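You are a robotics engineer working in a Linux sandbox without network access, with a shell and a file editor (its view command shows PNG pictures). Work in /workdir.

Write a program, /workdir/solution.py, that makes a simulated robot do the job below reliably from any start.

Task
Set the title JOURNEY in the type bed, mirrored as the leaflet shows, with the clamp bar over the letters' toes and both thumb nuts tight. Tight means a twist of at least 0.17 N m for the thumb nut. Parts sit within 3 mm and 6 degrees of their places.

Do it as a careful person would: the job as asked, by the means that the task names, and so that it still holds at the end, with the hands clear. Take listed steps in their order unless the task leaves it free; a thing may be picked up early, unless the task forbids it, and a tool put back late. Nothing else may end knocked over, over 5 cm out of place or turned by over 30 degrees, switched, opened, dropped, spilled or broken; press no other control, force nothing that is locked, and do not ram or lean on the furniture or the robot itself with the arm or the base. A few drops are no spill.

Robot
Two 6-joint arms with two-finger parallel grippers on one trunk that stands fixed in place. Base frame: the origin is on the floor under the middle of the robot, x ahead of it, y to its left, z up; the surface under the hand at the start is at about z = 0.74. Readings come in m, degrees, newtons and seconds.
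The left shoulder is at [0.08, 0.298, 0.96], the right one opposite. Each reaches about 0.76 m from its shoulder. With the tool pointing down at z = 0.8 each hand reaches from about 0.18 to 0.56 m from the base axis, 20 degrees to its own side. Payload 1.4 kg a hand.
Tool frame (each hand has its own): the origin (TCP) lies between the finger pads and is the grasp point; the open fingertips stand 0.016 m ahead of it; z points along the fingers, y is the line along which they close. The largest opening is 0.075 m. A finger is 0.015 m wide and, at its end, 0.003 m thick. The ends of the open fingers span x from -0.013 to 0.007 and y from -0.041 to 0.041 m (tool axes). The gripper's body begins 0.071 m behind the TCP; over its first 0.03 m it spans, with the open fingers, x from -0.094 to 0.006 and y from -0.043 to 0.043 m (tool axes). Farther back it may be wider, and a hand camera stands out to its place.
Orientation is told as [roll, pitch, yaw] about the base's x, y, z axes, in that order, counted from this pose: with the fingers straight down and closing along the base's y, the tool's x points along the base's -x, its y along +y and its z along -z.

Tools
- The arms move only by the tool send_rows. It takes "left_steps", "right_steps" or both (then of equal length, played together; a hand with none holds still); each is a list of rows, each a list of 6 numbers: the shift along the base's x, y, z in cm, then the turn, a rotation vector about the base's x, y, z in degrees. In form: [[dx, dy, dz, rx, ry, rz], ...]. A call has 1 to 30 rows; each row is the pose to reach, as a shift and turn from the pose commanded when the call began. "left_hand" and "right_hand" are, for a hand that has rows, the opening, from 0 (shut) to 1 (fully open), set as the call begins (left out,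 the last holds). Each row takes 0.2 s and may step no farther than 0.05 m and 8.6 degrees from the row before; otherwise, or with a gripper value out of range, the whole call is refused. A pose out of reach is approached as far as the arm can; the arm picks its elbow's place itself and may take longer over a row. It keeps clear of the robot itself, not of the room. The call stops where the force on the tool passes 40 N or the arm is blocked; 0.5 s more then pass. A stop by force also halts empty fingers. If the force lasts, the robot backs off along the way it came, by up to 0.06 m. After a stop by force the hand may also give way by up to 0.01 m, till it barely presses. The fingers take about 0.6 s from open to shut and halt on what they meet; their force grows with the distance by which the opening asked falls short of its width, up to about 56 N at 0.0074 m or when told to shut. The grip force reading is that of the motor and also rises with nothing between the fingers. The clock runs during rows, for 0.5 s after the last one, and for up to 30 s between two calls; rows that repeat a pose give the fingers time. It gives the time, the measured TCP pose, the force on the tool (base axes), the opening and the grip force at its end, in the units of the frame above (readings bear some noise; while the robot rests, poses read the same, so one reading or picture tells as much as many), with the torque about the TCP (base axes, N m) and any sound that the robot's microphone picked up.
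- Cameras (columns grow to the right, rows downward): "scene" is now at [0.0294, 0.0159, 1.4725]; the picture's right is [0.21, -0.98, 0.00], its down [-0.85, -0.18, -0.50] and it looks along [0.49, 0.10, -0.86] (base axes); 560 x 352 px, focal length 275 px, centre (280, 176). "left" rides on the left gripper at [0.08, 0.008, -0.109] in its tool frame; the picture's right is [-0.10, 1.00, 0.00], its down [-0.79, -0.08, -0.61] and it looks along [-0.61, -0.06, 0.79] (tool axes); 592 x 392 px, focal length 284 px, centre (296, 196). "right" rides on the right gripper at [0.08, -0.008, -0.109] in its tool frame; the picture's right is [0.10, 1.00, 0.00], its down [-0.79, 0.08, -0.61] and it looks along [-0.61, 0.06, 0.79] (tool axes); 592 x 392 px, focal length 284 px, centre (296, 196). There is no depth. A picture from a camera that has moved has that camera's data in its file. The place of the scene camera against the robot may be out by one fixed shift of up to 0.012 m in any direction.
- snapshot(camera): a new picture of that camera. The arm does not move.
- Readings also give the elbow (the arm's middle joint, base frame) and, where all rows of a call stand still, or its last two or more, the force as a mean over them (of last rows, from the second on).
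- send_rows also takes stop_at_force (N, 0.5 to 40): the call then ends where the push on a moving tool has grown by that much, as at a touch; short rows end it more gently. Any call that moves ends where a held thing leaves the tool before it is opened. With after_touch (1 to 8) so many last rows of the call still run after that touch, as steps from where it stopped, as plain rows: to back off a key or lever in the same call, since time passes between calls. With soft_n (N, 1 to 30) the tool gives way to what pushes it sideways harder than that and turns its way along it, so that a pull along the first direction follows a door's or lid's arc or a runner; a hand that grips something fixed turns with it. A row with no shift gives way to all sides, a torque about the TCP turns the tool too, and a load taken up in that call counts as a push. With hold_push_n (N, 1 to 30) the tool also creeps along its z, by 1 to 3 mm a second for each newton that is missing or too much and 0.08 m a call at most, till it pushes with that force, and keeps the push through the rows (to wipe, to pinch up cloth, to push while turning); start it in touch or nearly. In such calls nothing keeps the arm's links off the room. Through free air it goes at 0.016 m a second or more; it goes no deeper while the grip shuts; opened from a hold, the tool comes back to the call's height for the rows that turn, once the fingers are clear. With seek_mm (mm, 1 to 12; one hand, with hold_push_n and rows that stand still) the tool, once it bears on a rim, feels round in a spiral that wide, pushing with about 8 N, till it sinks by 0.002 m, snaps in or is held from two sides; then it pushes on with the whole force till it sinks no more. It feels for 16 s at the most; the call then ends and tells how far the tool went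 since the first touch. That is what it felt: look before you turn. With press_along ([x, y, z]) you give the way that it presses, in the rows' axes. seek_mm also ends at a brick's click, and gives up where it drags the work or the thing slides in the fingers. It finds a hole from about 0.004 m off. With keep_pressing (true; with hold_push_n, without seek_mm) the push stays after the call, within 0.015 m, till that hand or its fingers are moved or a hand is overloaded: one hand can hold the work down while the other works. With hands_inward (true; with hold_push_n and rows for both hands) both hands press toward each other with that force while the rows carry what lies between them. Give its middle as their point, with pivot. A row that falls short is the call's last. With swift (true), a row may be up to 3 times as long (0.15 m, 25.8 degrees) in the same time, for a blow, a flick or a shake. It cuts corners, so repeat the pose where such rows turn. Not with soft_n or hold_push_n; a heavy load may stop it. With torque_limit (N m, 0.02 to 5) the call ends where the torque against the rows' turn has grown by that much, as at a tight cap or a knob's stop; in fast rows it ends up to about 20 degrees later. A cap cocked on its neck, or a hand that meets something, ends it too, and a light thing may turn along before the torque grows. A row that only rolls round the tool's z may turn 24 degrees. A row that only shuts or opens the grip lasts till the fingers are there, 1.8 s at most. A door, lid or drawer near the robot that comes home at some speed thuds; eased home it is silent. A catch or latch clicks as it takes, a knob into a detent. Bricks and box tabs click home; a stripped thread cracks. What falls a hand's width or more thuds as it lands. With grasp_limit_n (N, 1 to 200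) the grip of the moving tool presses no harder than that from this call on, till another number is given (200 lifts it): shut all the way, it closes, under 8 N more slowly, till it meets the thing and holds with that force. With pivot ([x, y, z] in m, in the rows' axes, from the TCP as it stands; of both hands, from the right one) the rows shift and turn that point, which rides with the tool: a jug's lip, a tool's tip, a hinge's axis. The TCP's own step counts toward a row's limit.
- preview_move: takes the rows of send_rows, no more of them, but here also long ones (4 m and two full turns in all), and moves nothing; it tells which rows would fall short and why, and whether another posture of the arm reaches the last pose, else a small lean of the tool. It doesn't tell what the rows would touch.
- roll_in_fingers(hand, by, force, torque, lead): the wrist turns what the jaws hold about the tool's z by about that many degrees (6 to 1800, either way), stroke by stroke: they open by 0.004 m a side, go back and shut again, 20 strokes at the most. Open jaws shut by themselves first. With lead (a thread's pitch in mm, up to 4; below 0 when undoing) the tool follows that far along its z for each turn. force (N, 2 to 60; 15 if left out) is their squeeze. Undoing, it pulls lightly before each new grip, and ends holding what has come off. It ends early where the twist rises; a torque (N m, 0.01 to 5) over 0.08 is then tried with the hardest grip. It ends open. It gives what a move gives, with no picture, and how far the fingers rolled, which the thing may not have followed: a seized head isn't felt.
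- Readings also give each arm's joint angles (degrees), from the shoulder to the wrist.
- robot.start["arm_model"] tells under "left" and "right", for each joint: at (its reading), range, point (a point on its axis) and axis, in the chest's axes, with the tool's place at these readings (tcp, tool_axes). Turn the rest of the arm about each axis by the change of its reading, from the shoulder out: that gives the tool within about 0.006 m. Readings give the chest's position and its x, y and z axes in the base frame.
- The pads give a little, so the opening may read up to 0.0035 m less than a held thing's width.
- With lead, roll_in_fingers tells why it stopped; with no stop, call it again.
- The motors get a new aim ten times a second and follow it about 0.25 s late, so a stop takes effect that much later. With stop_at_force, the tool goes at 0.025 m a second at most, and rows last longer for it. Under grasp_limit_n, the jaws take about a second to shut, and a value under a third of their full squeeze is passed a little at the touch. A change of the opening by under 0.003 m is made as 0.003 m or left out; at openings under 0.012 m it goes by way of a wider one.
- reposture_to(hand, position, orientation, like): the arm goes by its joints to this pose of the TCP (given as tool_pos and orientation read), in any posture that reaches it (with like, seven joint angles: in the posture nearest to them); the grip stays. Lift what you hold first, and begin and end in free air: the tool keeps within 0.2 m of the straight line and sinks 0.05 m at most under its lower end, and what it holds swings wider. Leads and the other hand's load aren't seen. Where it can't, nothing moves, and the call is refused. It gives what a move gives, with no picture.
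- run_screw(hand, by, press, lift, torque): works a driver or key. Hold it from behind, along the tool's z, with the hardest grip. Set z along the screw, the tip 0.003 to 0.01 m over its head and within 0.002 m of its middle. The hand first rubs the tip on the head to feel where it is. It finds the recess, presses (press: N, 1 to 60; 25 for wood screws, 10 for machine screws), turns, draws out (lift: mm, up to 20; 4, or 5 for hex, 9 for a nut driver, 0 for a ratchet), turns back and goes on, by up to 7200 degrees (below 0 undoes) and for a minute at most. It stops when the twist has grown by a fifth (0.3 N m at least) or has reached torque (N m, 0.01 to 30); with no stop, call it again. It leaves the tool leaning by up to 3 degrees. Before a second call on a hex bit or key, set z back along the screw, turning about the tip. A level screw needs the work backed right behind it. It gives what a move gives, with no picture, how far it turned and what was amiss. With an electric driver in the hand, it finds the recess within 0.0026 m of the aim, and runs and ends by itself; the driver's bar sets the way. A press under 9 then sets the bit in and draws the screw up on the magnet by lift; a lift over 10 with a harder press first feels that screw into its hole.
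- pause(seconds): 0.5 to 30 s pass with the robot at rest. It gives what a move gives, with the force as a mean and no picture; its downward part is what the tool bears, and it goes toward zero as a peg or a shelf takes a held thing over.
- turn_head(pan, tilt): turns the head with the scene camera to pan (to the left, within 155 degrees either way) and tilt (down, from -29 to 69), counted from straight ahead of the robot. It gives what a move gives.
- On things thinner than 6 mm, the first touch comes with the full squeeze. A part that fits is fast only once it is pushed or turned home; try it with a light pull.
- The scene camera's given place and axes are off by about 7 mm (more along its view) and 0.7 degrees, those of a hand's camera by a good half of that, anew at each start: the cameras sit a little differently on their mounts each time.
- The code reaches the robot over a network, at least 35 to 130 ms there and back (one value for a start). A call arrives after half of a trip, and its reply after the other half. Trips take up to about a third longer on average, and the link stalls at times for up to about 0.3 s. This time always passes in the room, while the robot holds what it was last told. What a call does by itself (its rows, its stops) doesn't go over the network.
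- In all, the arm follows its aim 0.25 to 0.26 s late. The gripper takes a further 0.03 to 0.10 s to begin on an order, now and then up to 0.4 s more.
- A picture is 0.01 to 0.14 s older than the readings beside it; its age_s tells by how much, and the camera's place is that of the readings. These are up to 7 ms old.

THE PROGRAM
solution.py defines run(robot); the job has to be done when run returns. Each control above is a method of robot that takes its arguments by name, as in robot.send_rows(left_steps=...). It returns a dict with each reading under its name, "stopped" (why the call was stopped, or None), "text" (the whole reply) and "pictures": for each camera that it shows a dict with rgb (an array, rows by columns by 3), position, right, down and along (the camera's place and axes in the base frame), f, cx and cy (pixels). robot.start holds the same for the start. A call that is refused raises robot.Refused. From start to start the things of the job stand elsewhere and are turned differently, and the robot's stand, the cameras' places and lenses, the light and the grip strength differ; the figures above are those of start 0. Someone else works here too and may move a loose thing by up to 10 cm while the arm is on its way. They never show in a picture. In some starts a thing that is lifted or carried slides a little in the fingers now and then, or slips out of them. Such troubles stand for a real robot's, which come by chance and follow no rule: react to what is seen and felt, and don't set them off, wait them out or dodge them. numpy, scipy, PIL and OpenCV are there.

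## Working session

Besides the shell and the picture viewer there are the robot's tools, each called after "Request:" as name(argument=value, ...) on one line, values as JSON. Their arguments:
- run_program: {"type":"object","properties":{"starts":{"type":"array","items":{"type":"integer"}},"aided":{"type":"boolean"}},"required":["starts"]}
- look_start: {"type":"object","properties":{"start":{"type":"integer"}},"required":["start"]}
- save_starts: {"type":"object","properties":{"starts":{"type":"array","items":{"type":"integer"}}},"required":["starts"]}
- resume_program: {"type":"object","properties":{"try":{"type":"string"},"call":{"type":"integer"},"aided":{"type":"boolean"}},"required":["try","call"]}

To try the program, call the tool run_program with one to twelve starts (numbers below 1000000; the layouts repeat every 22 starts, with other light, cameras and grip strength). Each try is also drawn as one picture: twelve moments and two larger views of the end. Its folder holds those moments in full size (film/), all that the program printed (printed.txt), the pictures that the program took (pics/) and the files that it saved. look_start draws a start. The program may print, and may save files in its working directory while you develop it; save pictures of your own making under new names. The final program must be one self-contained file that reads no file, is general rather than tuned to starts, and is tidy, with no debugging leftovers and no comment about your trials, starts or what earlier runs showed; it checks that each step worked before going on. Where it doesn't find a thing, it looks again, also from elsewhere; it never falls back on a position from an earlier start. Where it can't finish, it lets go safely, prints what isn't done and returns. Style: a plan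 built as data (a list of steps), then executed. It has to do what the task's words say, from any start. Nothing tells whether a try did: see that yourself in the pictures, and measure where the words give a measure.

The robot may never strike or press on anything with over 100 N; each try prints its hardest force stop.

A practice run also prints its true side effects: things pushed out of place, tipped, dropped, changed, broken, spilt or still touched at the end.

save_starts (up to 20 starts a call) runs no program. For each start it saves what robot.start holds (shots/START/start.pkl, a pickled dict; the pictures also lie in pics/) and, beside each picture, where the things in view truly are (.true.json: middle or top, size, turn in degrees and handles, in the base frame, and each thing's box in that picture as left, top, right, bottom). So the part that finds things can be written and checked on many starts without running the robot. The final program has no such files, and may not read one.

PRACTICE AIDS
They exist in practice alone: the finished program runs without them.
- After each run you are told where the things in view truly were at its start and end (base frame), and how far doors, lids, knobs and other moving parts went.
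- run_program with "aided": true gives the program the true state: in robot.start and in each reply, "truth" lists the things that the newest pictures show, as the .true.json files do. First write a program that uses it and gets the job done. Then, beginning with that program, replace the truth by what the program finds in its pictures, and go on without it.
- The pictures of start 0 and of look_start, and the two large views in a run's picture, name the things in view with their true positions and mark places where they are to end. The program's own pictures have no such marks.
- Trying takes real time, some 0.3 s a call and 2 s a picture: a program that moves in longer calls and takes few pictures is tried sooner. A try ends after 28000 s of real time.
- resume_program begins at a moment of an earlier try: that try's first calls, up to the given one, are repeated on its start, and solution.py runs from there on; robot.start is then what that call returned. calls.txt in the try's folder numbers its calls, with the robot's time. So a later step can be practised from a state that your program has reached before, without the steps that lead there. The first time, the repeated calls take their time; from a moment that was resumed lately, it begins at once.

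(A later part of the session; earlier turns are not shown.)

```bash
cd /workdir; cat src/c_vision.py src/e_calibration.py src/f_overview.py
```

```text
# ---------------------------------------------------------------- fitting models to a picture

def sample(image, pixels, how=cv2.INTER_LINEAR):
    pixels = np.asarray(pixels, np.float32)
    if pixels.size == 0:
        return np.zeros(pixels.shape[:-1] + image.shape[2:], image.dtype)
    values = cv2.remap(image, pixels.reshape(len(pixels), -1, 2), None, how)
    return values.reshape(pixels.shape[:-1] + image.shape[2:])


class View:
    """A picture, the pose of its camera, and a mask of the pixels that nothing known covers."""

    def __init__(self, picture, camera):
        self.picture, self.camera, self.eye = picture, camera, camera[:3, 3]
        self.f, self.centre = picture["f"], np.array([picture["cx"], picture["cy"]]) - 0.5
        self.colour = cv2.GaussianBlur(np.asarray(picture["rgb"], np.float32) + 25, (0, 0), 0.7)
        self.free = np.pad(np.ones(np.subtract(self.colour.shape[:2], 4), np.uint8), 2)
        self.screens = []

    def pixels(self, points):
        local = (points - self.eye) @ self.camera[:3, :3]
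        return local[..., :2] / np.maximum(local[..., 2:], 1) * self.f + self.centre

    def on_plane(self, pixel, height):
        ray = self.camera[:3, :3] @ np.r_[(pixel - self.centre) / self.f, 1]
        return self.eye + ray * (height - self.eye[2]) / min(ray[2], -1e-3)

    def shows(self, points):
        return sample(self.free, self.pixels(points), cv2.INTER_NEAREST) > 0

    def has(self, place, radius):
        """Whether all round a place is in view, near enough and from steeply enough above."""
        ring = place + radius * np.array([(1, 0, 0), (-1, 0, 0), (0, 1, 0), (0, -1, 0)])
        return self.shows(ring).all() and unit(self.eye - place)[2] > 0.55 and length(self.eye - place) < 340

    def cover(self, points, rim=2):
        hull = cv2.convexHull(np.clip(np.round(self.pixels(points)), -3000, 3000).astype(np.int32))
        cv2.fillConvexPoly(self.free, hull, 0)
        cv2.polylines(self.free, [hull], True, 0, 2 * rim)

    def without(self, things):
        """The same view with these things masked out."""
        other = View(self.picture, self.camera)
        other.free = self.free.copy()
        for thing in things:
            for part in np.split(thing.shape.corners, [8]) if thing.name == "bar" else [thing.shape.corners]:
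                other.cover(at(thing.pose, part))
        return other

    def behind(self, things):
        """The same view, in which models lose the edges that these things hide."""
        other = copy.copy(self)
        other.screens, other.edge_maps = things, self.edge_maps
        return other

    def warmth(self):
        """About 0 on the table and on ink, 0.5 on wood, 1 on brass."""
        return np.log(self.colour[..., 0] / self.colour[..., 2])

    def edge_maps(self):
        """For eight directions, how near each pixel lies to an edge that runs across that direction."""
        dx, dy = (cv2.Sobel(np.log(self.colour), -1, *order, scale=1 / 8) for order in ((1, 0), (0, 1)))
        xx, xy, yy = (dx * dx).sum(2), (dx * dy).sum(2), (dy * dy).sum(2)
        strength = (xx + yy) / (xx + yy + 0.06 ** 2) * cv2.erode(self.free, np.ones((3, 3)))
        maps = []
        for turn in np.arange(8) * np.pi / 8:
            c, s = math.cos(turn), math.sin(turn)
            share = (xx * c * c + 2 * xy * c * s + yy * s * s) / (xx + yy + 1e-9)
            near = cv2.blur(cv2.dilate((strength * share ** 6).astype(np.float32), np.ones((3, 3))), (5, 5))
            maps.append(np.where(self.free, near, 0.2))
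        return np.array(maps)

    def edges_of(self, shape, frame):
        points, tangents = shape.seen_from(at(inv(frame), self.eye))
        points, tangents = at(frame, points), tangents @ frame[:3, :3].T
        shown = ~np.any([thing.hides(points, self.eye) for thing in self.screens], 0)
        return (points[shown], tangents[shown]) if self.screens and shown.any() else (points, tangents)

    def probe(self, points, tangents, reach):
        """For model edge points: their normals in the picture, the way to the best edge there, and its weight."""
        pixels = self.pixels(points)
        along = unit(self.pixels(points + 0.1 * tangents) - pixels)
        normals = np.c_[-along[:, 1], along[:, 0]]
        steps = np.arange(-math.ceil(2.2 * reach) - 1, math.ceil(2.2 * reach) + 1.01, 0.5)
        rungs = pixels[:, None] + steps[None, :, None] * normals[:, None]
        profile = sum(sample(self.colour, rungs + k * along[:, None]) for k in (-1.3, 0, 1.3)) / 3
        slope = length(profile[:, 2:] - profile[:, :-2]) * sample(self.free, rungs[:, 1:-1], cv2.INTER_NEAREST)
        before, here, after = slope[:, :-2], slope[:, 1:-1], slope[:, 2:]
        peak = (here > before) & (here >= after) & (before > 0) & (after > 0)
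        offsets = steps[2:-2] + peak * 0.25 * (before - after) / np.minimum(before - 2 * here + after, -1e-6)
        contrast = (here / np.maximum(profile[:, 2:-2].mean(2), 1)) ** 2
        weights = peak * contrast / (contrast + 0.06 ** 2) * np.exp(-0.5 * (offsets / reach) ** 2)
        best = np.arange(len(points)), weights.argmax(1)
        return normals, offsets[best], weights[best]

    def fit(self, shape, frame, trust, reaches=(3, 2, 2, 1.5, 1, 1), expected=None):
        """Pulls a model onto the picture's edges; trust tells how firmly it is held near the expected pose."""
        expected = frame if expected is None else expected
        for reach in reaches:
            points, tangents = self.edges_of(shape, frame)
            shown = self.shows(points)
            if shown.sum() < 12:
                return Fit(frame, 0.0, 0.0, 0.0, trust)
            points = points[shown]
            normals, offsets, weights = self.probe(points, tangents[shown], reach)
            local = (points - self.eye) @ self.camera[:3, :3]
            pull = np.c_[normals, -(normals * local[:, :2]).sum(1) / local[:, 2]] * self.f / local[:, 2:]
            pull = pull @ self.camera[:3, :3].T
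            jacobian = np.c_[np.radians(np.cross(points - frame[:3, 3], pull)), pull]
            drift, misfit = trust @ apart(frame, expected), 0
            for _ in range(3):
                weighted = jacobian.T * (weights / (0.7 * reach) ** 2 / (1 + (misfit / (0.5 * reach)) ** 2))
                change = np.linalg.solve(weighted @ jacobian + trust, weighted @ offsets - drift)
                misfit = offsets - jacobian @ change
            frame = nudge(frame, change)
        hits = self.pixels(points) + offsets[:, None] * normals
        shares = 5 / np.exp(-spatial.distance.cdist(hits, hits, "sqeuclidean") / 8).sum(1)
        return Fit(frame, np.average(weights, weights=shares), (weights - 0.4) @ shares, shown.mean(),
                   weighted @ jacobian)

    def scan(self, shape, frame, shifts, most=120):
        """The shift that lays a model best on the picture's edges: the shifted pose and a rough score."""
        points, tangents = self.edges_of(shape, frame)
        along = self.pixels(points + 0.1 * tangents) - self.pixels(points)
        bins = np.round(np.arctan2(along[:, 1], along[:, 0]) / np.pi * 8 + 4).astype(int) % 8
        rarity = np.bincount(bins, minlength=8)[bins] ** -0.5
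        chosen = np.searchsorted(np.cumsum(rarity) / rarity.sum(), (np.arange(most) + 0.5) / most)
        axes = self.camera[:3, :3]
        x, y, z = (((points[chosen] - self.eye) @ axes).T[:, None].astype(np.float32)
                   + (shifts @ axes).T[..., None].astype(np.float32))
        scale = np.float32(self.f) / np.maximum(z, 1)
        height, width = self.free.shape
        columns = np.clip(x * scale + np.float32(self.centre[0] + 0.5), 0, width - 1).astype(np.int32)
        rows = np.clip(y * scale + np.float32(self.centre[1] + 0.5), 0, height - 1).astype(np.int32)
        scores = self.edge_maps.take((bins[chosen] * height + rows) * width + columns).mean(1)
        return move(*shifts[scores.argmax()]) @ frame, scores.max()

    def search(self, shape, frames, shifts, trust, keep, reaches=(4, 3, 2, 2, 1.5, 1, 1)):
        """Scans every guess and fits the most promising ones; the best fit comes first."""
        rough = sorted((self.scan(shape, frame, shifts) for frame in frames), key=lambda pair: -pair[1])
        return ranked(self.fit(shape, frame, trust, reaches) for frame, _ in rough[:keep])

    def ink_match(self, mark, frame):
        """How well the pattern of dark and pale agrees with a glyph or a hole, from -1 to 1."""
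        points = at(frame, mark.grid)
        shown = self.shows(points)
        if shown.mean() < 0.6:
            return 0.0
        colour = sample(self.colour, self.pixels(points[shown]))
        return float(np.nan_to_num(np.corrcoef(mark.ink[shown], colour[:, 2] - 1.5 * colour[:, 0])[0, 1]))


class Fit(typing.NamedTuple):
    pose: np.ndarray
    score: float            # how well the model's edges lie on the picture's, from 0 to 1
    evidence: float         # pixels of edge explained, less those expected in vain; tells rival fits apart
    shown: float
    information: np.ndarray


def ranked(fits):
    return sorted(fits, key=lambda fit: -fit.evidence)

# ---------------------------------------------------------------- learning the arms' errors from the type bed

ERROR_SPREAD = np.array([0.6, 0.5, 0.9, 2.8, 1.6, 2.8, 2.5, 2.5, 2])
BED_SEEN = 0.52


def sight_bed(view, tool, bed, radius, flips):
    """Finds the bed in a picture from a hand that may be tilted by some degrees against its readings."""
    wrist = move(*at(tool, (0, 0, -150)))
    leans = [move()] + [wrist @ lean(toward, 4) @ inv(wrist) for toward in range(0, 360, 60)]
    guesses = [error @ bed @ rz(flip + turn) for error in leans for flip in flips for turn in (-4, 0, 4)]
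    return view.search(SHAPES["bed"], guesses, disc(radius, 3, range(-12, 13, 6)), belief(3, 15), 4 * len(flips))[0]


class Sighting:
    """The bed's pose against a hand's camera, with the arm's reading at that moment."""

    def __init__(self, arm, view, fit):
        self.arm, self.read, self.seen = arm, arm.read, inv(view.camera) @ fit.pose
        lever = np.eye(6)
        lever[3:, :3] = np.radians(np.cross(np.eye(3), fit.pose[:3, 3] - view.eye)).T
        spread = 12 * np.linalg.inv(fit.information) + lever @ np.linalg.inv(belief(0.25, 1.3)) @ lever.T
        self.weight = np.linalg.inv(np.linalg.cholesky(spread))

    def misfit(self, bed):
        return self.weight @ apart(self.arm.true(self.read) @ self.arm.mount @ self.seen, bed)


def reconcile(arms, sightings, rough):
    """Sets the arms' errors so that all sightings agree; gives the bed's pose and each sighting's misfit."""
    def bed_at(values):
        return move(*values[:2]) @ rough @ rz(values[2])

    def misfits(values):
        errors = values[3:].reshape(len(arms), -1)
        for arm, error in zip(arms, errors):
            arm.set_errors(error.copy())
        return np.concatenate([sighting.misfit(bed_at(values)) for sighting in sightings]
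                              + [*errors / ERROR_SPREAD, values[:3] / (12, 12, 0.8)])

    start = np.zeros(3 + len(arms) * len(ERROR_SPREAD))
    best = optimize.least_squares(misfits, start, loss="soft_l1", f_scale=2, max_nfev=20).x
    return bed_at(best), length(misfits(best)[:6 * len(sightings)].reshape(-1, 6))
# ---------------------------------------------------------------- the table as the scene camera shows it

def round_kernel(radius):
    return cv2.getStructuringElement(cv2.MORPH_ELLIPSE, (2 * radius + 1, 2 * radius + 1))


def opened(mask, radius):
    return cv2.morphologyEx(mask.astype(np.uint8), cv2.MORPH_OPEN, round_kernel(radius)) > 0


def largest_patch(mask):
    labels, _ = ndimage.label(mask)
    return labels == 1 + np.bincount(labels.ravel(), minlength=2)[1:].argmax()


class Overview:
    """Rough places of the bed and the boards, the spots where small things lie, and where the free table ends."""

    CELL, CORNER = 3.0, np.array([186.0, -720.0])
    CELLS = np.insert(np.moveaxis(np.mgrid[:235, :480], 0, -1) * CELL + CORNER, 2, TABLE + 4, -1)

    def __init__(self, picture, error):
        axes = np.array([picture["right"], picture["down"], picture["along"]]).T
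        self.view = View(picture, error @ pose(axes, 1000 * np.array(picture["position"])))
        x, y = self.CELLS[..., 0], self.CELLS[..., 1]
        logs = np.log(sample(self.view.colour, self.view.pixels(self.CELLS)) + 1)
        logs -= np.median(logs[(x > 240) & (x < 600) & (np.abs(y) < 450)], 0)
        warmth, light = logs[..., 0] - logs[..., 2], logs.mean(-1)
        smooth = ndimage.gaussian_gradient_magnitude(light, 1) < 0.022
        plain = opened(self.view.shows(self.CELLS) & smooth & (np.abs(warmth) < 0.16) & (light > -0.6), 3)
        hull = cv2.convexHull(cv2.findNonZero(largest_patch(plain).astype(np.uint8)))
        table = cv2.fillConvexPoly(np.zeros(plain.shape, np.uint8), hull, 1) > 0
        wood, dark = table & (warmth > 0.25), table & (warmth < 0.25) & (light < -0.55)
        self.things, covered = [], np.zeros(plain.shape, bool)
        for name, mask in (("bed", dark), *((board, wood) for board in BOARDS)):
            for thing in self.rectangles(mask & ~covered, name):
                self.things.append(thing)
                covered |= thing.distance(self.CELLS) < 20
        labels, _ = ndimage.label(opened(~largest_patch(plain | covered), 12))
        beyond = np.isin(labels, np.r_[labels[-1], labels[:, 0], labels[:, -1]]) & (labels > 0)
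        self.room = self.CELL * (3 + ndimage.distance_transform_edt(~beyond) - ndimage.distance_transform_edt(beyond))
        cells = self.CELLS[opened(wood, 1) & (self.room > 6) & (x > 220)]
        _, groups = np.unique(cells // 30, axis=0, return_inverse=True)
        self.spots = np.array([cells[groups == group].mean(0) + (0, 0, 10) for group in set(groups)]).reshape(-1, 3)

    def rectangles(self, mask, name):
        """This flat, four-sided thing where it covers the mask best, if it does so anywhere."""
        size = np.ptp(SHAPES[name].corners[:, :2], axis=0)
        coarse = cv2.blur(mask.astype(np.float32), (2, 2))[::2, ::2]
        around = np.moveaxis(np.mgrid[-27:28, -27:28], 0, -1) * 2 * self.CELL
        found = []
        for turn in range(0, 180, 3):
            outside = (np.abs(around @ rz(turn)[:2, :2]) - size / 2).max(-1)
            template = np.where(outside < 0, 1, -0.7 * (outside < 15)) / (outside < 0).sum()
            match = cv2.filter2D(coarse, -1, template.astype(np.float32), borderType=cv2.BORDER_CONSTANT)
            found.append((match.max(), turn, *np.unravel_index(match.argmax(), match.shape)))
        match, turn, row, column = max(found)
        guesses = [move(*self.CELLS[2 * row, 2 * column, :2], TABLE) @ rz(turn + quarter) for quarter in (0, 90)]
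        fits = self.view.search(SHAPES[name], guesses, disc(9, 1.5), belief((0.1, 0.1, 3), (6, 6, 0.1)), 2, (2, 1, 1))
        return [Thing(name, level(fits[0].pose, TABLE))] if match > 0.45 else []

    def room_at(self, points):
        """How far places are from whatever stands tall at the table's back, or from the table's end."""
        cells = np.round((points[..., :2] - self.CORNER) / self.CELL).astype(int)
        return self.room[tuple(np.moveaxis(np.clip(cells, 0, np.subtract(self.room.shape, 1)), -1, 0))]
```

```bash
cd /workdir; cat src/g_finding.py src/i_grips.py; cat dev/hooks.py; cat build.sh dev/tr.sh dev/sum.sh
```

```text
# ---------------------------------------------------------------- finding things in a hand camera's picture

FLAT = belief((0.5, 0.5, 4), (8, 8, 2))         # how well the pose of a thing is known that lies flat
ASKEW = belief(6, 4)
DOUBTFUL, SURE = 0.55, 0.72                     # the scores from which a fit is noted, and believed
WINDOW = np.insert(np.moveaxis(np.mgrid[-11:12, -11:12], 0, -1).reshape(-1, 2) * 1.5, 2, 0, 1)
GLYPH_TURNS = list(itertools.product(WIDTHS, range(0, 360, 10)))


@functools.cache
def glyph_templates():
    """For each letter and turn: which points of the window lie on its face, and the pattern of ink there."""
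    faces, patterns = [], []
    for name, turn in GLYPH_TURNS:
        points = at(rz(-turn), WINDOW)[:, :2]
        face = (np.abs(points) < (WIDTHS[name] / 2 - 0.5, HALF_DEPTH - 0.5)).all(1)
        ink = SHAPES[name].marks[0].inked(points)
        faces.append(face)
        patterns.append(unit(face * (ink - ink[face].mean())))
    return np.array(faces, np.float32).T, np.array(patterns, np.float32).T


def laid_flat(name, frame):
    """The nearest pose in which this thing can rest on a level top, and how many degrees away that is."""
    upwards = np.array([rest[2, :3] for rest in RESTS[name]])
    if name == "nut":
        upwards = np.c_[np.outer(length(upwards[:, :2]), unit(frame[2, :2])), upwards[:, 2]]
    upward = frame[:3, :3] @ upwards[(upwards @ frame[2, :3]).argmax()]
    off = math.degrees(math.acos(min(1.0, upward[2])))
    middle = move(*at(frame, SHAPES[name].middle))
    return middle @ lean(math.degrees(math.atan2(upward[1], upward[0])), -off) @ inv(middle) @ frame, off


class Finder:
    """Looks for the loose things in one view, given the flat things that they may lie on."""

    def __init__(self, view, flat_things, overview, thorough=False):
        self.view, self.flat, self.overview, self.thorough = view, flat_things, overview, thorough

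    def cells(self):
        cells = np.insert(np.moveaxis(np.mgrid[-130:131, -130:131], 0, -1) * 2.0 + self.view.eye[:2], 2, 0, -1)
        cells[..., 2] = ndimage.uniform_filter(floor_at(cells, self.flat), 7) + 12
        return cells

    def peaks(self, mask, radius, least):
        """Places over the table at which a disc of this radius is well filled by the mask, the fullest first."""
        kernel = round_kernel(radius // 2).astype(np.float32)
        filled = sample(mask.astype(np.float32) * self.view.free, self.view.pixels(self.cells))
        filled *= (self.overview.room_at(self.cells) > 0) & (self.cells[..., 0] > 205)
        filled = cv2.GaussianBlur(cv2.filter2D(filled, -1, kernel / kernel.sum()), (0, 0), 2)
        tops = (filled == ndimage.maximum_filter(filled, 11)) & (filled > least)
        spots = self.cells[tops][np.argsort(-filled[tops])]
        return [spot for spot in spots if self.view.has(spot, 9)]

    def grounded(self, name, frame):
        """Slides a pose along the line of sight until it rests on what is under it; also gives the trust in it."""
        laid, off = laid_flat(name, frame)
        middle, corners = at(frame, SHAPES[name].middle), at(frame, SHAPES[name].corners)
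        may_lean = self.thorough or np.ptp(floor_at(middle + (corners - middle) * 1.2, self.flat)) > 0
        frame, trust = (frame, ASKEW) if may_lean and off > (2 if name == "bar" else 9) else (laid, FLAT)
        middle, corners = at(frame, SHAPES[name].middle), at(frame, SHAPES[name].corners)
        lowest = corners[:, 2].min()
        bearing = middle + (corners - middle) * 0.3 if trust is FLAT else corners[corners[:, 2] < lowest + 3]
        drop = lowest - np.sort(floor_at(bearing, self.flat))[len(bearing) // 2]
        return move(*(middle - self.view.eye) * drop / (self.view.eye[2] - middle[2])) @ frame, trust

    def fitted(self, name, frame, trust, reaches=(2, 1.5, 1, 1)):
        shape = SHAPES[name]
        fit = self.view.fit(shape, frame, trust, reaches)
        mark = shape.mark_facing(at(inv(fit.pose), self.view.eye))
        ink = self.view.ink_match(mark, fit.pose) - (0.75 if name == "nut" else 0.55) if mark else 0
        unlikely = 0.06 * (laid_flat(name, fit.pose)[1] > 4)
        score = fit.score + 0.12 if name == "bar" else fit.score * min(1.0, fit.shown / 0.8) + 0.5 * ink
        return Thing(name, fit.pose, score, fit.evidence * (1 - unlikely) + 120 * ink)

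    def refined(self, name, frame):
        return self.fitted(name, *self.grounded(name, frame))

    def best_of(self, guesses, radius, keep):
        """Scans (name, pose) guesses, fits the most promising ones and gives the best two, refined."""
        shifts = disc(radius, 1.5)
        rough = []
        for name, frame in guesses:
            frame, trust = self.grounded(name, frame)
            rough.append((*self.view.scan(SHAPES[name], frame, shifts, 60), name, trust))
        rough.sort(key=lambda entry: -entry[1])
        fits = ranked(self.fitted(name, frame, trust, (3, 2, 2, 1.5, 1)) for frame, _, name, trust in rough[:keep])
        return ranked(self.refined(thing.name, thing.pose) for thing in fits[:2])

    def leans_at(self, spot):
        """How a thing there may lean on the edge of something flat."""
        around = disc(18, 3)
        heights = floor_at(spot + around, self.flat)
        uphill = (heights - heights.mean()) @ around
        return [lean(math.degrees(math.atan2(uphill[1], uphill[0])), -20)] if np.ptp(heights) > 3 else []

    def read_letter(self, spot):
        """The letters that may stand or lean face up about this spot, going by the pattern of ink."""
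        faces, patterns = glyph_templates()
        middles, guesses = disc(16.5, 1.5), []
        for leaning in [move()] + self.leans_at(spot):
            plane = move(*spot) @ leaning @ move(z=11)
            colour = sample(self.view.colour, self.view.pixels(at(plane, middles[:, None] + WINDOW)))
            ink = colour[..., 2] - 1.5 * colour[..., 0]
            ink -= ink.mean()
            match = ink @ patterns / np.sqrt(np.maximum(ink ** 2 @ faces - (ink @ faces) ** 2 / faces.sum(0), 1))
            names = []
            for index in np.argsort(-match.max(0))[:12]:
                name, turn = GLYPH_TURNS[index]
                if name not in names and len(names) < 3 and match[:, index].max() > 0.45:
                    names.append(name)
                    face = plane @ move(*middles[match[:, index].argmax()])
                    guesses += [(name, face @ rz(turn + flip) @ move(z=-FACE))
                                for flip in ((0, 180) if name in "ONS" else (0,))]
        return self.best_of(guesses, 3, 8)

    def tumbled(self, name, spot, rotations, radius=7.5, keep=8):
        middle = SHAPES[name].middle
        return self.best_of([(name, move(*spot - at(turn, middle)) @ turn) for turn in rotations], radius, keep)

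    def letter_at(self, spot):
        found = self.read_letter(spot)
        if not found or found[0].score < 0.85:
            leans = [move()] + ([lean(toward, 22) for toward in range(0, 360, 60)] if self.thorough else [])
            blocks = self.tumbled("letter 20 wide", spot, [leaning @ rz(turn) @ rest for leaning in leans
                                                           for turn in range(0, 360, 15) for rest in RESTS["J"][1:]])
            found += [thing for block in blocks for thing in self.readings(block)]
        return ranked(found)[0]

    def readings(self, block):
        """What an unread letter may be: one of any width, or if its face shows, of any name."""
        shows = SHAPES["O"].mark_facing(at(inv(block.pose), self.view.eye))
        upper_side = round(block.pose[2, 0]) / 2
        return [self.refined(name, block.pose @ move(upper_side * (LETTERS[block.name] - LETTERS[name])))
                for name in (LETTERS if shows else UNREAD)]

    def nut_at(self, spot):
        found = self.tumbled("nut", spot, [move(), ry(180)])
        if found[0].score < 0.85:
            askew = [rz(turn) @ ry(slope) for slope in (22, 48, 68, 90, 112, 135, 158) for turn in range(0, 360, 20)]
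            found += self.tumbled("nut", spot, askew, 3, len(askew))
        return ranked(found)[0]

    def bar_at(self, knob):
        guesses = [move(*self.view.on_plane(self.view.pixels(knob), TABLE + height + 20)) @ rz(turn) @ ry(pitch)
                   @ move(z=-20) for height, pitch in ((0, 0), (8, 0), (6, 4), (6, -4)) for turn in range(0, 180, 3)]
        return self.refined("bar", self.view.search(SHAPES["bar"], guesses, disc(4, 2), ASKEW, 4)[0].pose)

    def again(self, thing, others):
        """A known thing, looked for close to where it was; it stays believed if it shows there at all."""
        finder = Finder(self.view.behind(others), self.flat, self.overview, self.thorough)
        same = finder.best_of([(thing.name, thing.pose)], 7.5, 1)[0]
        if same.score < SURE:
            nods = [nudge(thing.pose, change) for change in 5 * np.r_[np.eye(3, 6), -np.eye(3, 6)]]
            same = finder.best_of([(thing.name, frame) for frame in [same.pose] + nods], 7.5, 7)[0]
        same.evidence *= 1.15 if thing.name == "nut" else 1.04
        if same.score > DOUBTFUL and thing.score >= SURE:
            same.score = max(same.score, SURE)
        rivals = [finder.nut_at(thing.middle)] if thing.name == "nut" else []
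        return ranked([same] + (finder.readings(same) if thing.name in UNREAD else rivals))[0]

    def things(self, known):
        """Everything loose that shows in the view, apart from the known things."""
        red, green, _ = np.moveaxis(np.log(self.view.colour), -1, 0)
        knob = red - green > 0.6
        brass = (self.view.colour[..., 1] - 17) > 2.6 * (self.view.colour[..., 2] - 17)
        warm = (self.view.warmth > 0.33) & (self.view.free > 0)
        off_board = self.view.without([thing for thing in self.flat if thing.name in BOARDS]).free > 0
        dim = green < (np.percentile(green[warm & ~off_board], 65) - 0.3 if (warm & ~off_board).any() else 0)
        letter = np.where(off_board, warm, dim & ndimage.maximum_filter(warm, 7))
        letter &= ~ndimage.maximum_filter(knob | brass, 3)
        searches = [(knob, 8, 0.4, 1, self.bar_at), (brass, 12, 0.4, 4, self.nut_at),
                    (letter, 12, 0.3, 14, self.letter_at)]
        if self.thorough:
            outlines = (ndimage.gaussian_gradient_magnitude(green, 1) > 0.03) & ndimage.minimum_filter(warm, 7)
            blocks = cv2.morphologyEx((outlines | letter).astype(np.uint8), cv2.MORPH_CLOSE, round_kernel(16)) > 0
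            searches.append((blocks & warm, 12, 0.35, 4, self.letter_at))
        found = []
        for mask, radius, least, most, thing_at in searches:
            covers = [thing for thing in known + found if thing.name == "nut" or mask is not brass
                      and (thing in known or thing.score > 0.62)]
            for spot in self.peaks(mask & (self.view.without(covers).free > 0), radius, least)[:most]:
                if all(thing.distance(spot) > 5 for thing in found if thing.score > SURE):
                    found.append(thing_at(spot))
        return found


# ---------------------------------------------------------------- choosing grips

REGRIP = 2.5        # what it costs to put a thing down and take it anew
PAD = np.array([(x, 0, z) for z in np.arange(TIP - 1, -6, -2) for back, front, _ in [finger_section(z)]
                for x in np.arange(front - 1, back, -2)])


class Grip(typing.NamedTuple):
    """Where the tool is in a thing's frame, and how wide the thing is there; the fields may be arrays of grips."""
    tool: np.ndarray
    width: np.ndarray
    cost: np.ndarray

    def pick(self, index):
        return Grip(*(field[index] for field in self))


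def pinches(shape, lines, width, leans, asides, depths, least_area):
    """The grips that close along the y axes of these frames and leave enough of the pads on the shape."""
    tools = np.array([line @ ry(angle) @ DOWN @ move(aside, 0, depth - TIP)
                      for line in lines for angle in leans for aside in asides for depth in depths])
    area = 4 * np.min([(shape.distance(at_each(tools, PAD + (0, k * (width / 2 - 0.4), 0))) < 0).sum(1)
                       for k in (-1, 1)], 0)
    tools, area = tools[area >= least_area], area[area >= least_area]
    clear = shape.distance(hand_points(tools, width + 5)).min(1)
    costs = 2 * least_area / area + np.maximum(0, 2.3 - clear)
    return Grip(tools, np.full(len(tools), float(width)), costs).pick(clear > 1.4)


@functools.cache
def grips_on(name):
    shape, all_round = SHAPES[name], range(0, 360, 10)
    if name == "bed":
        lines = [move(x, (REAR + REAR_BACK) / 2, FLOOR) @ rz(turn) for x in range(-56, 57, 14) for turn in (0, 180)]
        return pinches(shape, lines, REAR_BACK - REAR, range(-40, 41, 10), [0], (-3, -5, -7), 50)
    if name == "bar":
        lines = [move(z=19) @ rz(turn) for turn in range(0, 360, 15)]
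        return pinches(shape, lines, 2 * KNOB_RADIUS, range(-40, 41, 10), (0, 2), (3, 6), 40)
    if name == "nut":
        lines = [move(z=(HUB_HEIGHT + NUT_HEIGHT) / 2) @ rz(turn) for turn in (0, 180)]
        return pinches(shape, lines, 2 * NUT_RADIUS, all_round, (0, 2), (-1, 1, 3, 5), 36)
    middle = move(z=BODY / 2)
    kinds = ((middle, 2 * HALF_DEPTH, (-3, 0, 3, 6), (-5, -2.5, 0, 3), 70),
             (middle @ rz(90), LETTERS[name], (0, 3), (-2, 1, 4), 70),
             (middle @ rx(90), BODY, (0, 3), (-2, 1, 4), 110),
             (move(0, -TOE / 2, TOE_HEIGHT), 2 * HALF_DEPTH + TOE, (-3, 0, 3), (1, 4, 7), 50))
    return Grip(*map(np.concatenate, zip(*(pinches(shape, [line, line @ rz(180)], width, all_round, *others)
                                           for line, width, *others in kinds))))


def plan_grip(bench, arm, thing, goal_costs):
    """The pose by which to take a thing, the grip, and where to put it down if that grip won't do yet; or None."""
    grips = grips_on(thing.name)

    def costs_at(frames):
        return bench.strain(arm, np.array(frames)[..., None, :, :] @ grips.tool, grips.width + OPENING, thing)

    frames = thing.alike_poses()
    pick_costs, onward, via = costs_at(frames) + grips.cost, goal_costs, None
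    if thing.name in UNREAD or (pick_costs + goal_costs).min() > goal_costs.min() + grips.cost.min() + 1.5 * REGRIP:
        place = bench.free_place(arm, thing)
        slants = [move(), rx(14), rx(-14), ry(14), ry(-14)]
        drops = np.array([[resting(thing.shape, rz(turn) @ slant @ rest, place, TABLE) for slant in slants]
                          for turn in range(0, 360, 45) for rest in RESTS[thing.name][:4]])
        drop_costs = costs_at(drops) + (bench.cramp(thing, drops) + (np.arange(len(slants)) > 0))[..., None]
        for _ in range(3):
            via = drop_costs + (drop_costs[:, 0] + grips.cost + onward).min(1)[:, None, None] + REGRIP
            onward = np.minimum(goal_costs, via.min((0, 1)))
        if thing.name in UNREAD:
            onward = via.min((0, 1))
    spin, best = np.unravel_index((pick_costs + onward).argmin(), pick_costs.shape)
    if np.isinf(pick_costs[spin, best] + onward[best]):
        return None
    if onward[best] == goal_costs[best]:
        return frames[spin], grips.pick(best), None
    return frames[spin], grips.pick(best), drops.reshape(-1, 4, 4)[via[..., best].argmin()]

import sys,pickle,time,traceback,os,builtins
np.set_printoptions(suppress=True,linewidth=200)
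RESUME=None; STEPS=None
class Spy:
    def __init__(s,robot,n=0): s._r=robot; s.start=robot.start; s.Refused=robot.Refused; s.n=n; s.f=open('trace.txt','w'); s.truth=None
    def note(s,*a): builtins.print('   #',*a,file=s.f,flush=True)
    def __getattr__(s,name):
        fn=getattr(s._r,name)
        def call(**kw):
            short=' '.join(f'{len(v)}r{np.round(v[-1],2).tolist()}' if k.endswith('steps') else f'{k}={round(v,3) if isinstance(v,float) else v}' for k,v in kw.items())
            try: r=fn(**kw)
            except Exception as e:
                builtins.print('EXC',name,short,e,file=s.f,flush=True); raise
            s.n+=1
            if name=='snapshot': s.truth=r.get('truth')
            side=kw.get('hand') or ('left' if 'left_steps' in kw else 'right')
            head=' | '.join(l for l in r.get('text','').split('\n') if l and not l.startswith(('left_','right_','time_s','chest','head pan','left joints','right joints')))[:420] if name!='snapshot' else ''
            builtins.print(s.n,name,short,*[r.get(side+k) for k in ('_tool_pos','_contact_force','_finger_gap') if side+k in r and name!='snapshot'],head,file=s.f,flush=True)
            return r
        return call
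def print(*a):
    builtins.print(*a,f'[{SPY.n}]'); SPY.note('PRINT',*a)
def r1(x): return np.round(x,1).tolist()
def overlay(view,things,tag):
    s=2; im=cv2.resize((255*(np.asarray(view.picture['rgb'])/255.)**.8).astype(np.uint8),None,fx=s,fy=s,interpolation=cv2.INTER_CUBIC)
    for t in things:
        P,_=view.behind([o for o in things if o is not t]).edges_of(t.shape,t.pose)
        for u in view.pixels(P): cv2.circle(im,tuple(np.clip(np.round((u+.5)*s-.5),-9,2000).astype(int).tolist()),0,(0,255,0),-1)
        u=np.clip(view.pixels(t.middle),-999,999)
        if t.score: cv2.putText(im,t.name.replace('letter ','').replace(' wide','')+' %.2f'%t.score,(int(u[0]*s)-20,int(u[1]*s-20*s)),0,0.5,(255,0,255),1)
    pickle.dump(dict(n=SPY.n,tag=tag,pic={**view.picture,'rgb':cv2.imencode('.png',np.asarray(view.picture['rgb']))[1]},cam=view.camera,free=np.packbits(view.free),things=[(t.name,t.pose,t.score) for t in things],truth=SPY.truth),open('views.pkl','ab'))
    cv2.putText(im,f'{SPY.n} {tag}',(5,25),0,.8,(255,255,0),2); cv2.imwrite(f'dbg_{SPY.n:04d}.jpg',im[...,::-1])
def true_near(p,kind=''):
    T=[t for t in SPY.truth or [] if kind in t['name']]
    if not T: return None
    return min(T,key=lambda t:length(np.array(t['centre'])*1000-p))
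def wrap(owner,name,after):
    f=getattr(owner,name) if not isinstance(owner,dict) else owner[name]
    def g(*a,**k):
        r=f(*a,**k); after(r,*a,**k); return r
    if isinstance(owner,dict): owner[name]=g
    else: setattr(owner,name,g)
_search=View.search
def search(self,*a,**k):
    r=_search(self,*a,**k); View.last=r[0]; return r
View.search=search
def scene(b,arm): return b.flat+b.mounted+b.loose+([Thing(arm.load.name,arm.tool@arm.load.pose)] if arm.load else [])
def a_look(view,b,arm,focus=None,thorough=False):
    overlay(view,scene(b,arm),'look'); SPY.note('look',' '.join(f"{t.name.replace('letter ','').replace(' wide','')}:{t.score:.2f}@{t.middle.round().astype(int).tolist()}/{tilt(t.pose):.0f}" for t in b.loose if view.has(t.middle,5) or (focus and same_place(t,focus))))
wrap(Bench,'look',a_look)
def a_bed(ok,b,view,arm,*a):
    overlay(view,scene(b,arm),'bed'); t=true_near(b.bed.middle,'bed')
    SPY.note('bed',ok,round(View.last.score,2),r1(b.bed.pose[:3,3]),round(heading(b.bed.pose),2),round(tilt(b.bed.pose),2),(t['centre'],t['yaw']) if t else '',
      ('load in bed',r1(apart(inv(b.bed.pose)@arm.tool@arm.load.pose,move()))) if arm.load else '')
wrap(Bench,'see_bed',a_bed)
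_see_load=Bench.see_load
def see_load(b,view,arm):
    old=arm.load.pose
    try: _see_load(b,view,arm)
    finally:
        overlay(view,scene(b,arm),'load'); m=at(arm.tool@arm.load.pose,arm.load.shape.middle); t=true_near(m)
        c=move(*arm.load.shape.middle)
        SPY.note('load',arm.load.name,round(View.last.score,2),'change',r1(apart(arm.load.pose@c,old@c)),'gap',round(arm.gap,1),'z',round(m[2],1),t['centre'] if t else '')
Bench.see_load=see_load
wrap(globals(),'plan_grip',lambda r,b,arm,t,c: SPY.note('plan',t.name,'NONE') if r is None else SPY.note('plan',t.name,r1(t.middle),'w',r[1].width,'tilt',round(180-tilt(r[0]@r[1].tool)),'grip',r1(r[1].tool[:3,3]),r1(r[1].tool[:3,2]),'drop',None if r[2] is None else r1(r[2][:3,3])))
wrap(globals(),'see_part',lambda r,b,view,key: (overlay(view,b.flat+[Thing(b.parts[key].name,b.bed.pose@r[0],r[1])],'part'),SPY.note('part',key,r1(apart(r[0]@move(z=FACE*(key in WIDTHS)),PLACES[key]@move(z=FACE*(key in WIDTHS)))),round(r[1],2))))
wrap(Arm,'reach',lambda r,arm,goal,*a,**k: SPY.note('reach miss',r1(apart(arm.tool,goal)),'lag',r1(apart(arm.aim,arm.read))))
wrap(globals(),'work',lambda r,b,arm,*a: SPY.note('held',r1(apart(held_at(b,arm),rz(180*round(heading(held_at(b,arm))/180)))),'lag',r1(apart(arm.aim,arm.read))))
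def save(b,i):
    keep=b.robot; b.robot=None
    for a in b.arms.values(): a.robot=None; a.reply={k:v for k,v in a.reply.items() if k!='pictures'}
    pickle.dump(to_plain(b),open(f'step{i:02d}_call{SPY.n}.pkl','wb'))
    b.robot=keep
    for a in b.arms.values(): a.robot=keep
def to_plain(o):
    if isinstance(o,(Bench,Arm,Thing,Overview)): return ('OBJ',type(o).__name__,{k:to_plain(v) for k,v in vars(o).items() if k!='view'})
    if isinstance(o,list): return [to_plain(x) for x in o]
    if isinstance(o,dict): return {k:to_plain(v) for k,v in o.items()}
    return o
def from_plain(o):
    if isinstance(o,tuple) and len(o)==3 and isinstance(o[0],str) and o[0]=='OBJ':
        x=object.__new__(globals()[o[1]]); vars(x).update(dict(barred=[]) if o[1]=="Arm" else dict(held_fast=set()) if o[1]=="Bench" else {}); vars(x).update(from_plain(o[2])); return x
    if isinstance(o,list): return [from_plain(x) for x in o]
    if isinstance(o,dict): return {k:from_plain(v) for k,v in o.items()}
    return o
wrap(globals(),'caught',lambda r,*a: SPY.note('caught',r))
_run=run; _Bench=Bench
wrap(Arm,'twist',lambda r,arm,a: SPY.note('twist',round(r,2),'lag',r1(apart(arm.aim,arm.read)[:3]),'gap',round(arm.gap,1)))
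RECHECK=False
class Traced:
    def __init__(s,orig,fn): s.orig,s.fn=orig,fn
    def __call__(s,*a): return s.fn(*a)
    def __eq__(s,o): return o is s.orig or o is s
    def __hash__(s): return id(s)
def run(robot):
    global SPY,PLAN,Bench
    first=0
    if RESUME:
        first,n=int(os.path.basename(RESUME)[4:6]),int(RESUME.split('call')[1][:-4]); SPY=Spy(robot,n)
        b=from_plain(pickle.load(open(RESUME,'rb'))); b.robot=SPY
        for a in b.arms.values(): a.robot=SPY
    else: SPY=Spy(robot); b=Bench(SPY)
    def traced(i,step):
        def action(bench,*a):
            global Bench,BENCH
            BENCH=b; Bench=_Bench; save(b,i); SPY.note('STEP',i,step.aim); step.action(bench,*a)
        return step._replace(action=Traced(step.action,action))
    PLAN=[traced(i,s) for i,s in enumerate(PLAN) if (i>=first or s.action is check_bed and i==3 and RECHECK) and (STEPS is None or i in STEPS)]
    Bench=lambda r:b
    t0=time.time()
    try: _run(SPY)
    except Exception: print(traceback.format_exc()[-900:])
    Bench=_Bench; save(b,99)
    builtins.print('end; wall',round(time.time()-t0),'cpu',round(time.process_time()))
wrap(Arm,'dab',lambda r,arm,*a: SPY.note('dab',r1(held_at(BENCH,arm)[:3,3])))
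wrap(globals(),'reconcile',lambda r,arms,s,rough: SPY.note('calib',round(View.last.score,2),'q',r1(inverse(s[-1].arm.side,s[-1].read)),'aim',r1(inverse(s[-1].arm.side,s[-1].arm.aim)),'misfit',r1(r[1]),'zero',r1(s[-1].arm.zero),r1(s[-1].arm.offset[:3,3]),'torque',s[-1].arm.reply[s[-1].arm.side+'_torque']))
#!/bin/bash
# build.sh [debug tail]
cd /workdir; cat src/*.py > dev/sol.py; cp dev/sol.py solution.py; for f in "$@"; do cat $f >> solution.py; done
#!/bin/bash
# tr.sh run from to [grep -v pattern]
awk -v a=$2 -v b=$3 '/^[0-9]+ /{n=$1} n>=a && n<=b' /workdir/runs/$1/trace.txt | grep -v "${4:-snapshot}" | sed -E 's/\(\[0\.[0-9., -]+\], -?[0-9.]+\)//; s/send_rows //; s/; the commanded pose is now the measured one//' | cut -c1-${W:-190}
#!/bin/bash
for r in /workdir/runs/$1_*; do echo "== $(basename $r): dabs $(grep -c '# dab' $r/trace.txt) caughtF $(grep -c 'caught False' $r/trace.txt) plans $(grep -c '# plan' $r/trace.txt)"; done
```

```bash
cd /workdir; ls runs | tail -50 | tr '\n' ' '; echo; W=170 dev/tr.sh 036_start106 150 330 | grep -E "STEP|held|caught|dab|PRINT|part" | head -150
```

```text
029_start75 029_start76 029_start77 029_start78 029_start79 029_start80 029_start81 029_start82 029_start83 029_start84 030_start78 032_start100 033_start73 033_start75 033_start80 033_start82 033_start83 033_start84 033_start85 033_start86 033_start87 033_start88 033_start89 033_start90 034_start101 034_start103 034_start106 034_start91 034_start92 034_start93 034_start94 034_start95 034_start96 034_start97 034_start98 034_start99 035_start106 036_start102 036_start103 036_start104 036_start105 036_start106 036_start107 036_start91 036_start93 036_start95 036_start96 036_start97 036_start98 037_start91 
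   # part J [-0.7, 0.3, 0.6, 0.9, 0.3, 2.2] 0.81
   # STEP 5 set the O
   # held [-0.5, 0.4, -0.0, 36.4, 9.8, 24.6] lag [0.1, 0.4, 0.1, -1.0, 0.3, -3.4]
   # held [-0.5, 0.5, 0.1, 36.3, 9.4, 18.4] lag [0.2, 0.4, 0.0, -1.4, 0.4, -6.8]
   # held [-2.2, 0.9, 0.1, 36.4, 15.6, 14.4] lag [0.6, 1.6, -0.0, -6.8, 0.5, -7.4]
   # caught False
   # held [-4.1, 1.3, 0.1, 37.3, 15.7, 14.5] lag [0.9, 2.1, -0.0, -9.9, 1.3, -7.6]
   # caught False
   # held [-7.4, 1.7, 0.1, 38.6, 15.4, 16.8] lag [0.9, 2.9, -0.1, -14.3, 1.2, -9.6]
   # caught False
   # PRINT Trying to set the O: the O doesn't go down into the bed.
   # STEP 3 have the bed in order
   # part J [-1.7, 0.4, -0.1, 1.0, 0.5, 0.8] 0.94
   # STEP 5 set the O
   # held [-0.3, 0.2, 0.2, 37.3, 11.2, 24.2] lag [0.1, 0.2, -0.0, 0.5, -0.0, -3.9]
   # held [-0.4, 0.3, 0.2, 36.7, 10.2, 19.1] lag [0.2, 0.3, -0.0, -0.4, 0.6, -8.0]
   # held [-1.7, 0.8, 0.1, 37.2, 16.4, 14.7] lag [0.6, 1.3, 0.1, -6.2, 0.0, -7.1]
   # caught True
   # held [-2.4, 1.8, 0.0, 47.1, 14.1, 15.2] lag [1.0, 0.6, 0.1, -1.5, 5.3, 0.6]
   # held [-2.8, 2.0, -0.1, 47.5, 14.1, 15.2] lag [1.4, 0.9, 0.2, -1.2, 7.8, 0.6]
   # held [-3.2, 2.5, -0.0, 47.1, 14.2, 15.1] lag [1.9, 1.3, 0.1, -4.8, 8.3, -4.3]
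   # part O [-0.1, 1.9, 1.0, 1.9, 0.1, 2.1] 0.84
   # STEP 6 set the U
   # held [-0.2, 0.1, -0.0, 15.9, 9.8, 24.8] lag [0.1, 0.3, -0.1, -1.7, 0.8, -4.5]
   # held [-0.1, 0.1, -0.0, 16.2, 10.7, 20.1] lag [0.1, 0.2, -0.1, -1.0, 0.4, -9.5]
   # held [-1.6, 0.5, 0.1, 16.8, 15.3, 18.4] lag [0.5, 1.4, -0.2, -7.5, 0.1, -9.8]
   # caught False
   # held [-4.1, 0.8, 0.4, 18.4, 15.3, 19.3] lag [0.7, 2.2, -0.1, -11.0, 0.2, -8.0]
   # held [-7.6, 1.3, 0.8, 18.1, 15.3, 19.8] lag [1.0, 3.4, -0.4, -16.6, 1.8, -11.9]
   # PRINT Trying to set the U: the U doesn't go down into the bed.
   # STEP 3 have the bed in order
   # part J [-1.3, 1.6, 0.2, 1.5, 0.3, 1.2] 0.89
   # part O [-0.8, 1.4, 0.3, 1.1, 1.1, 2.5] 0.91
   # STEP 6 set the U
```

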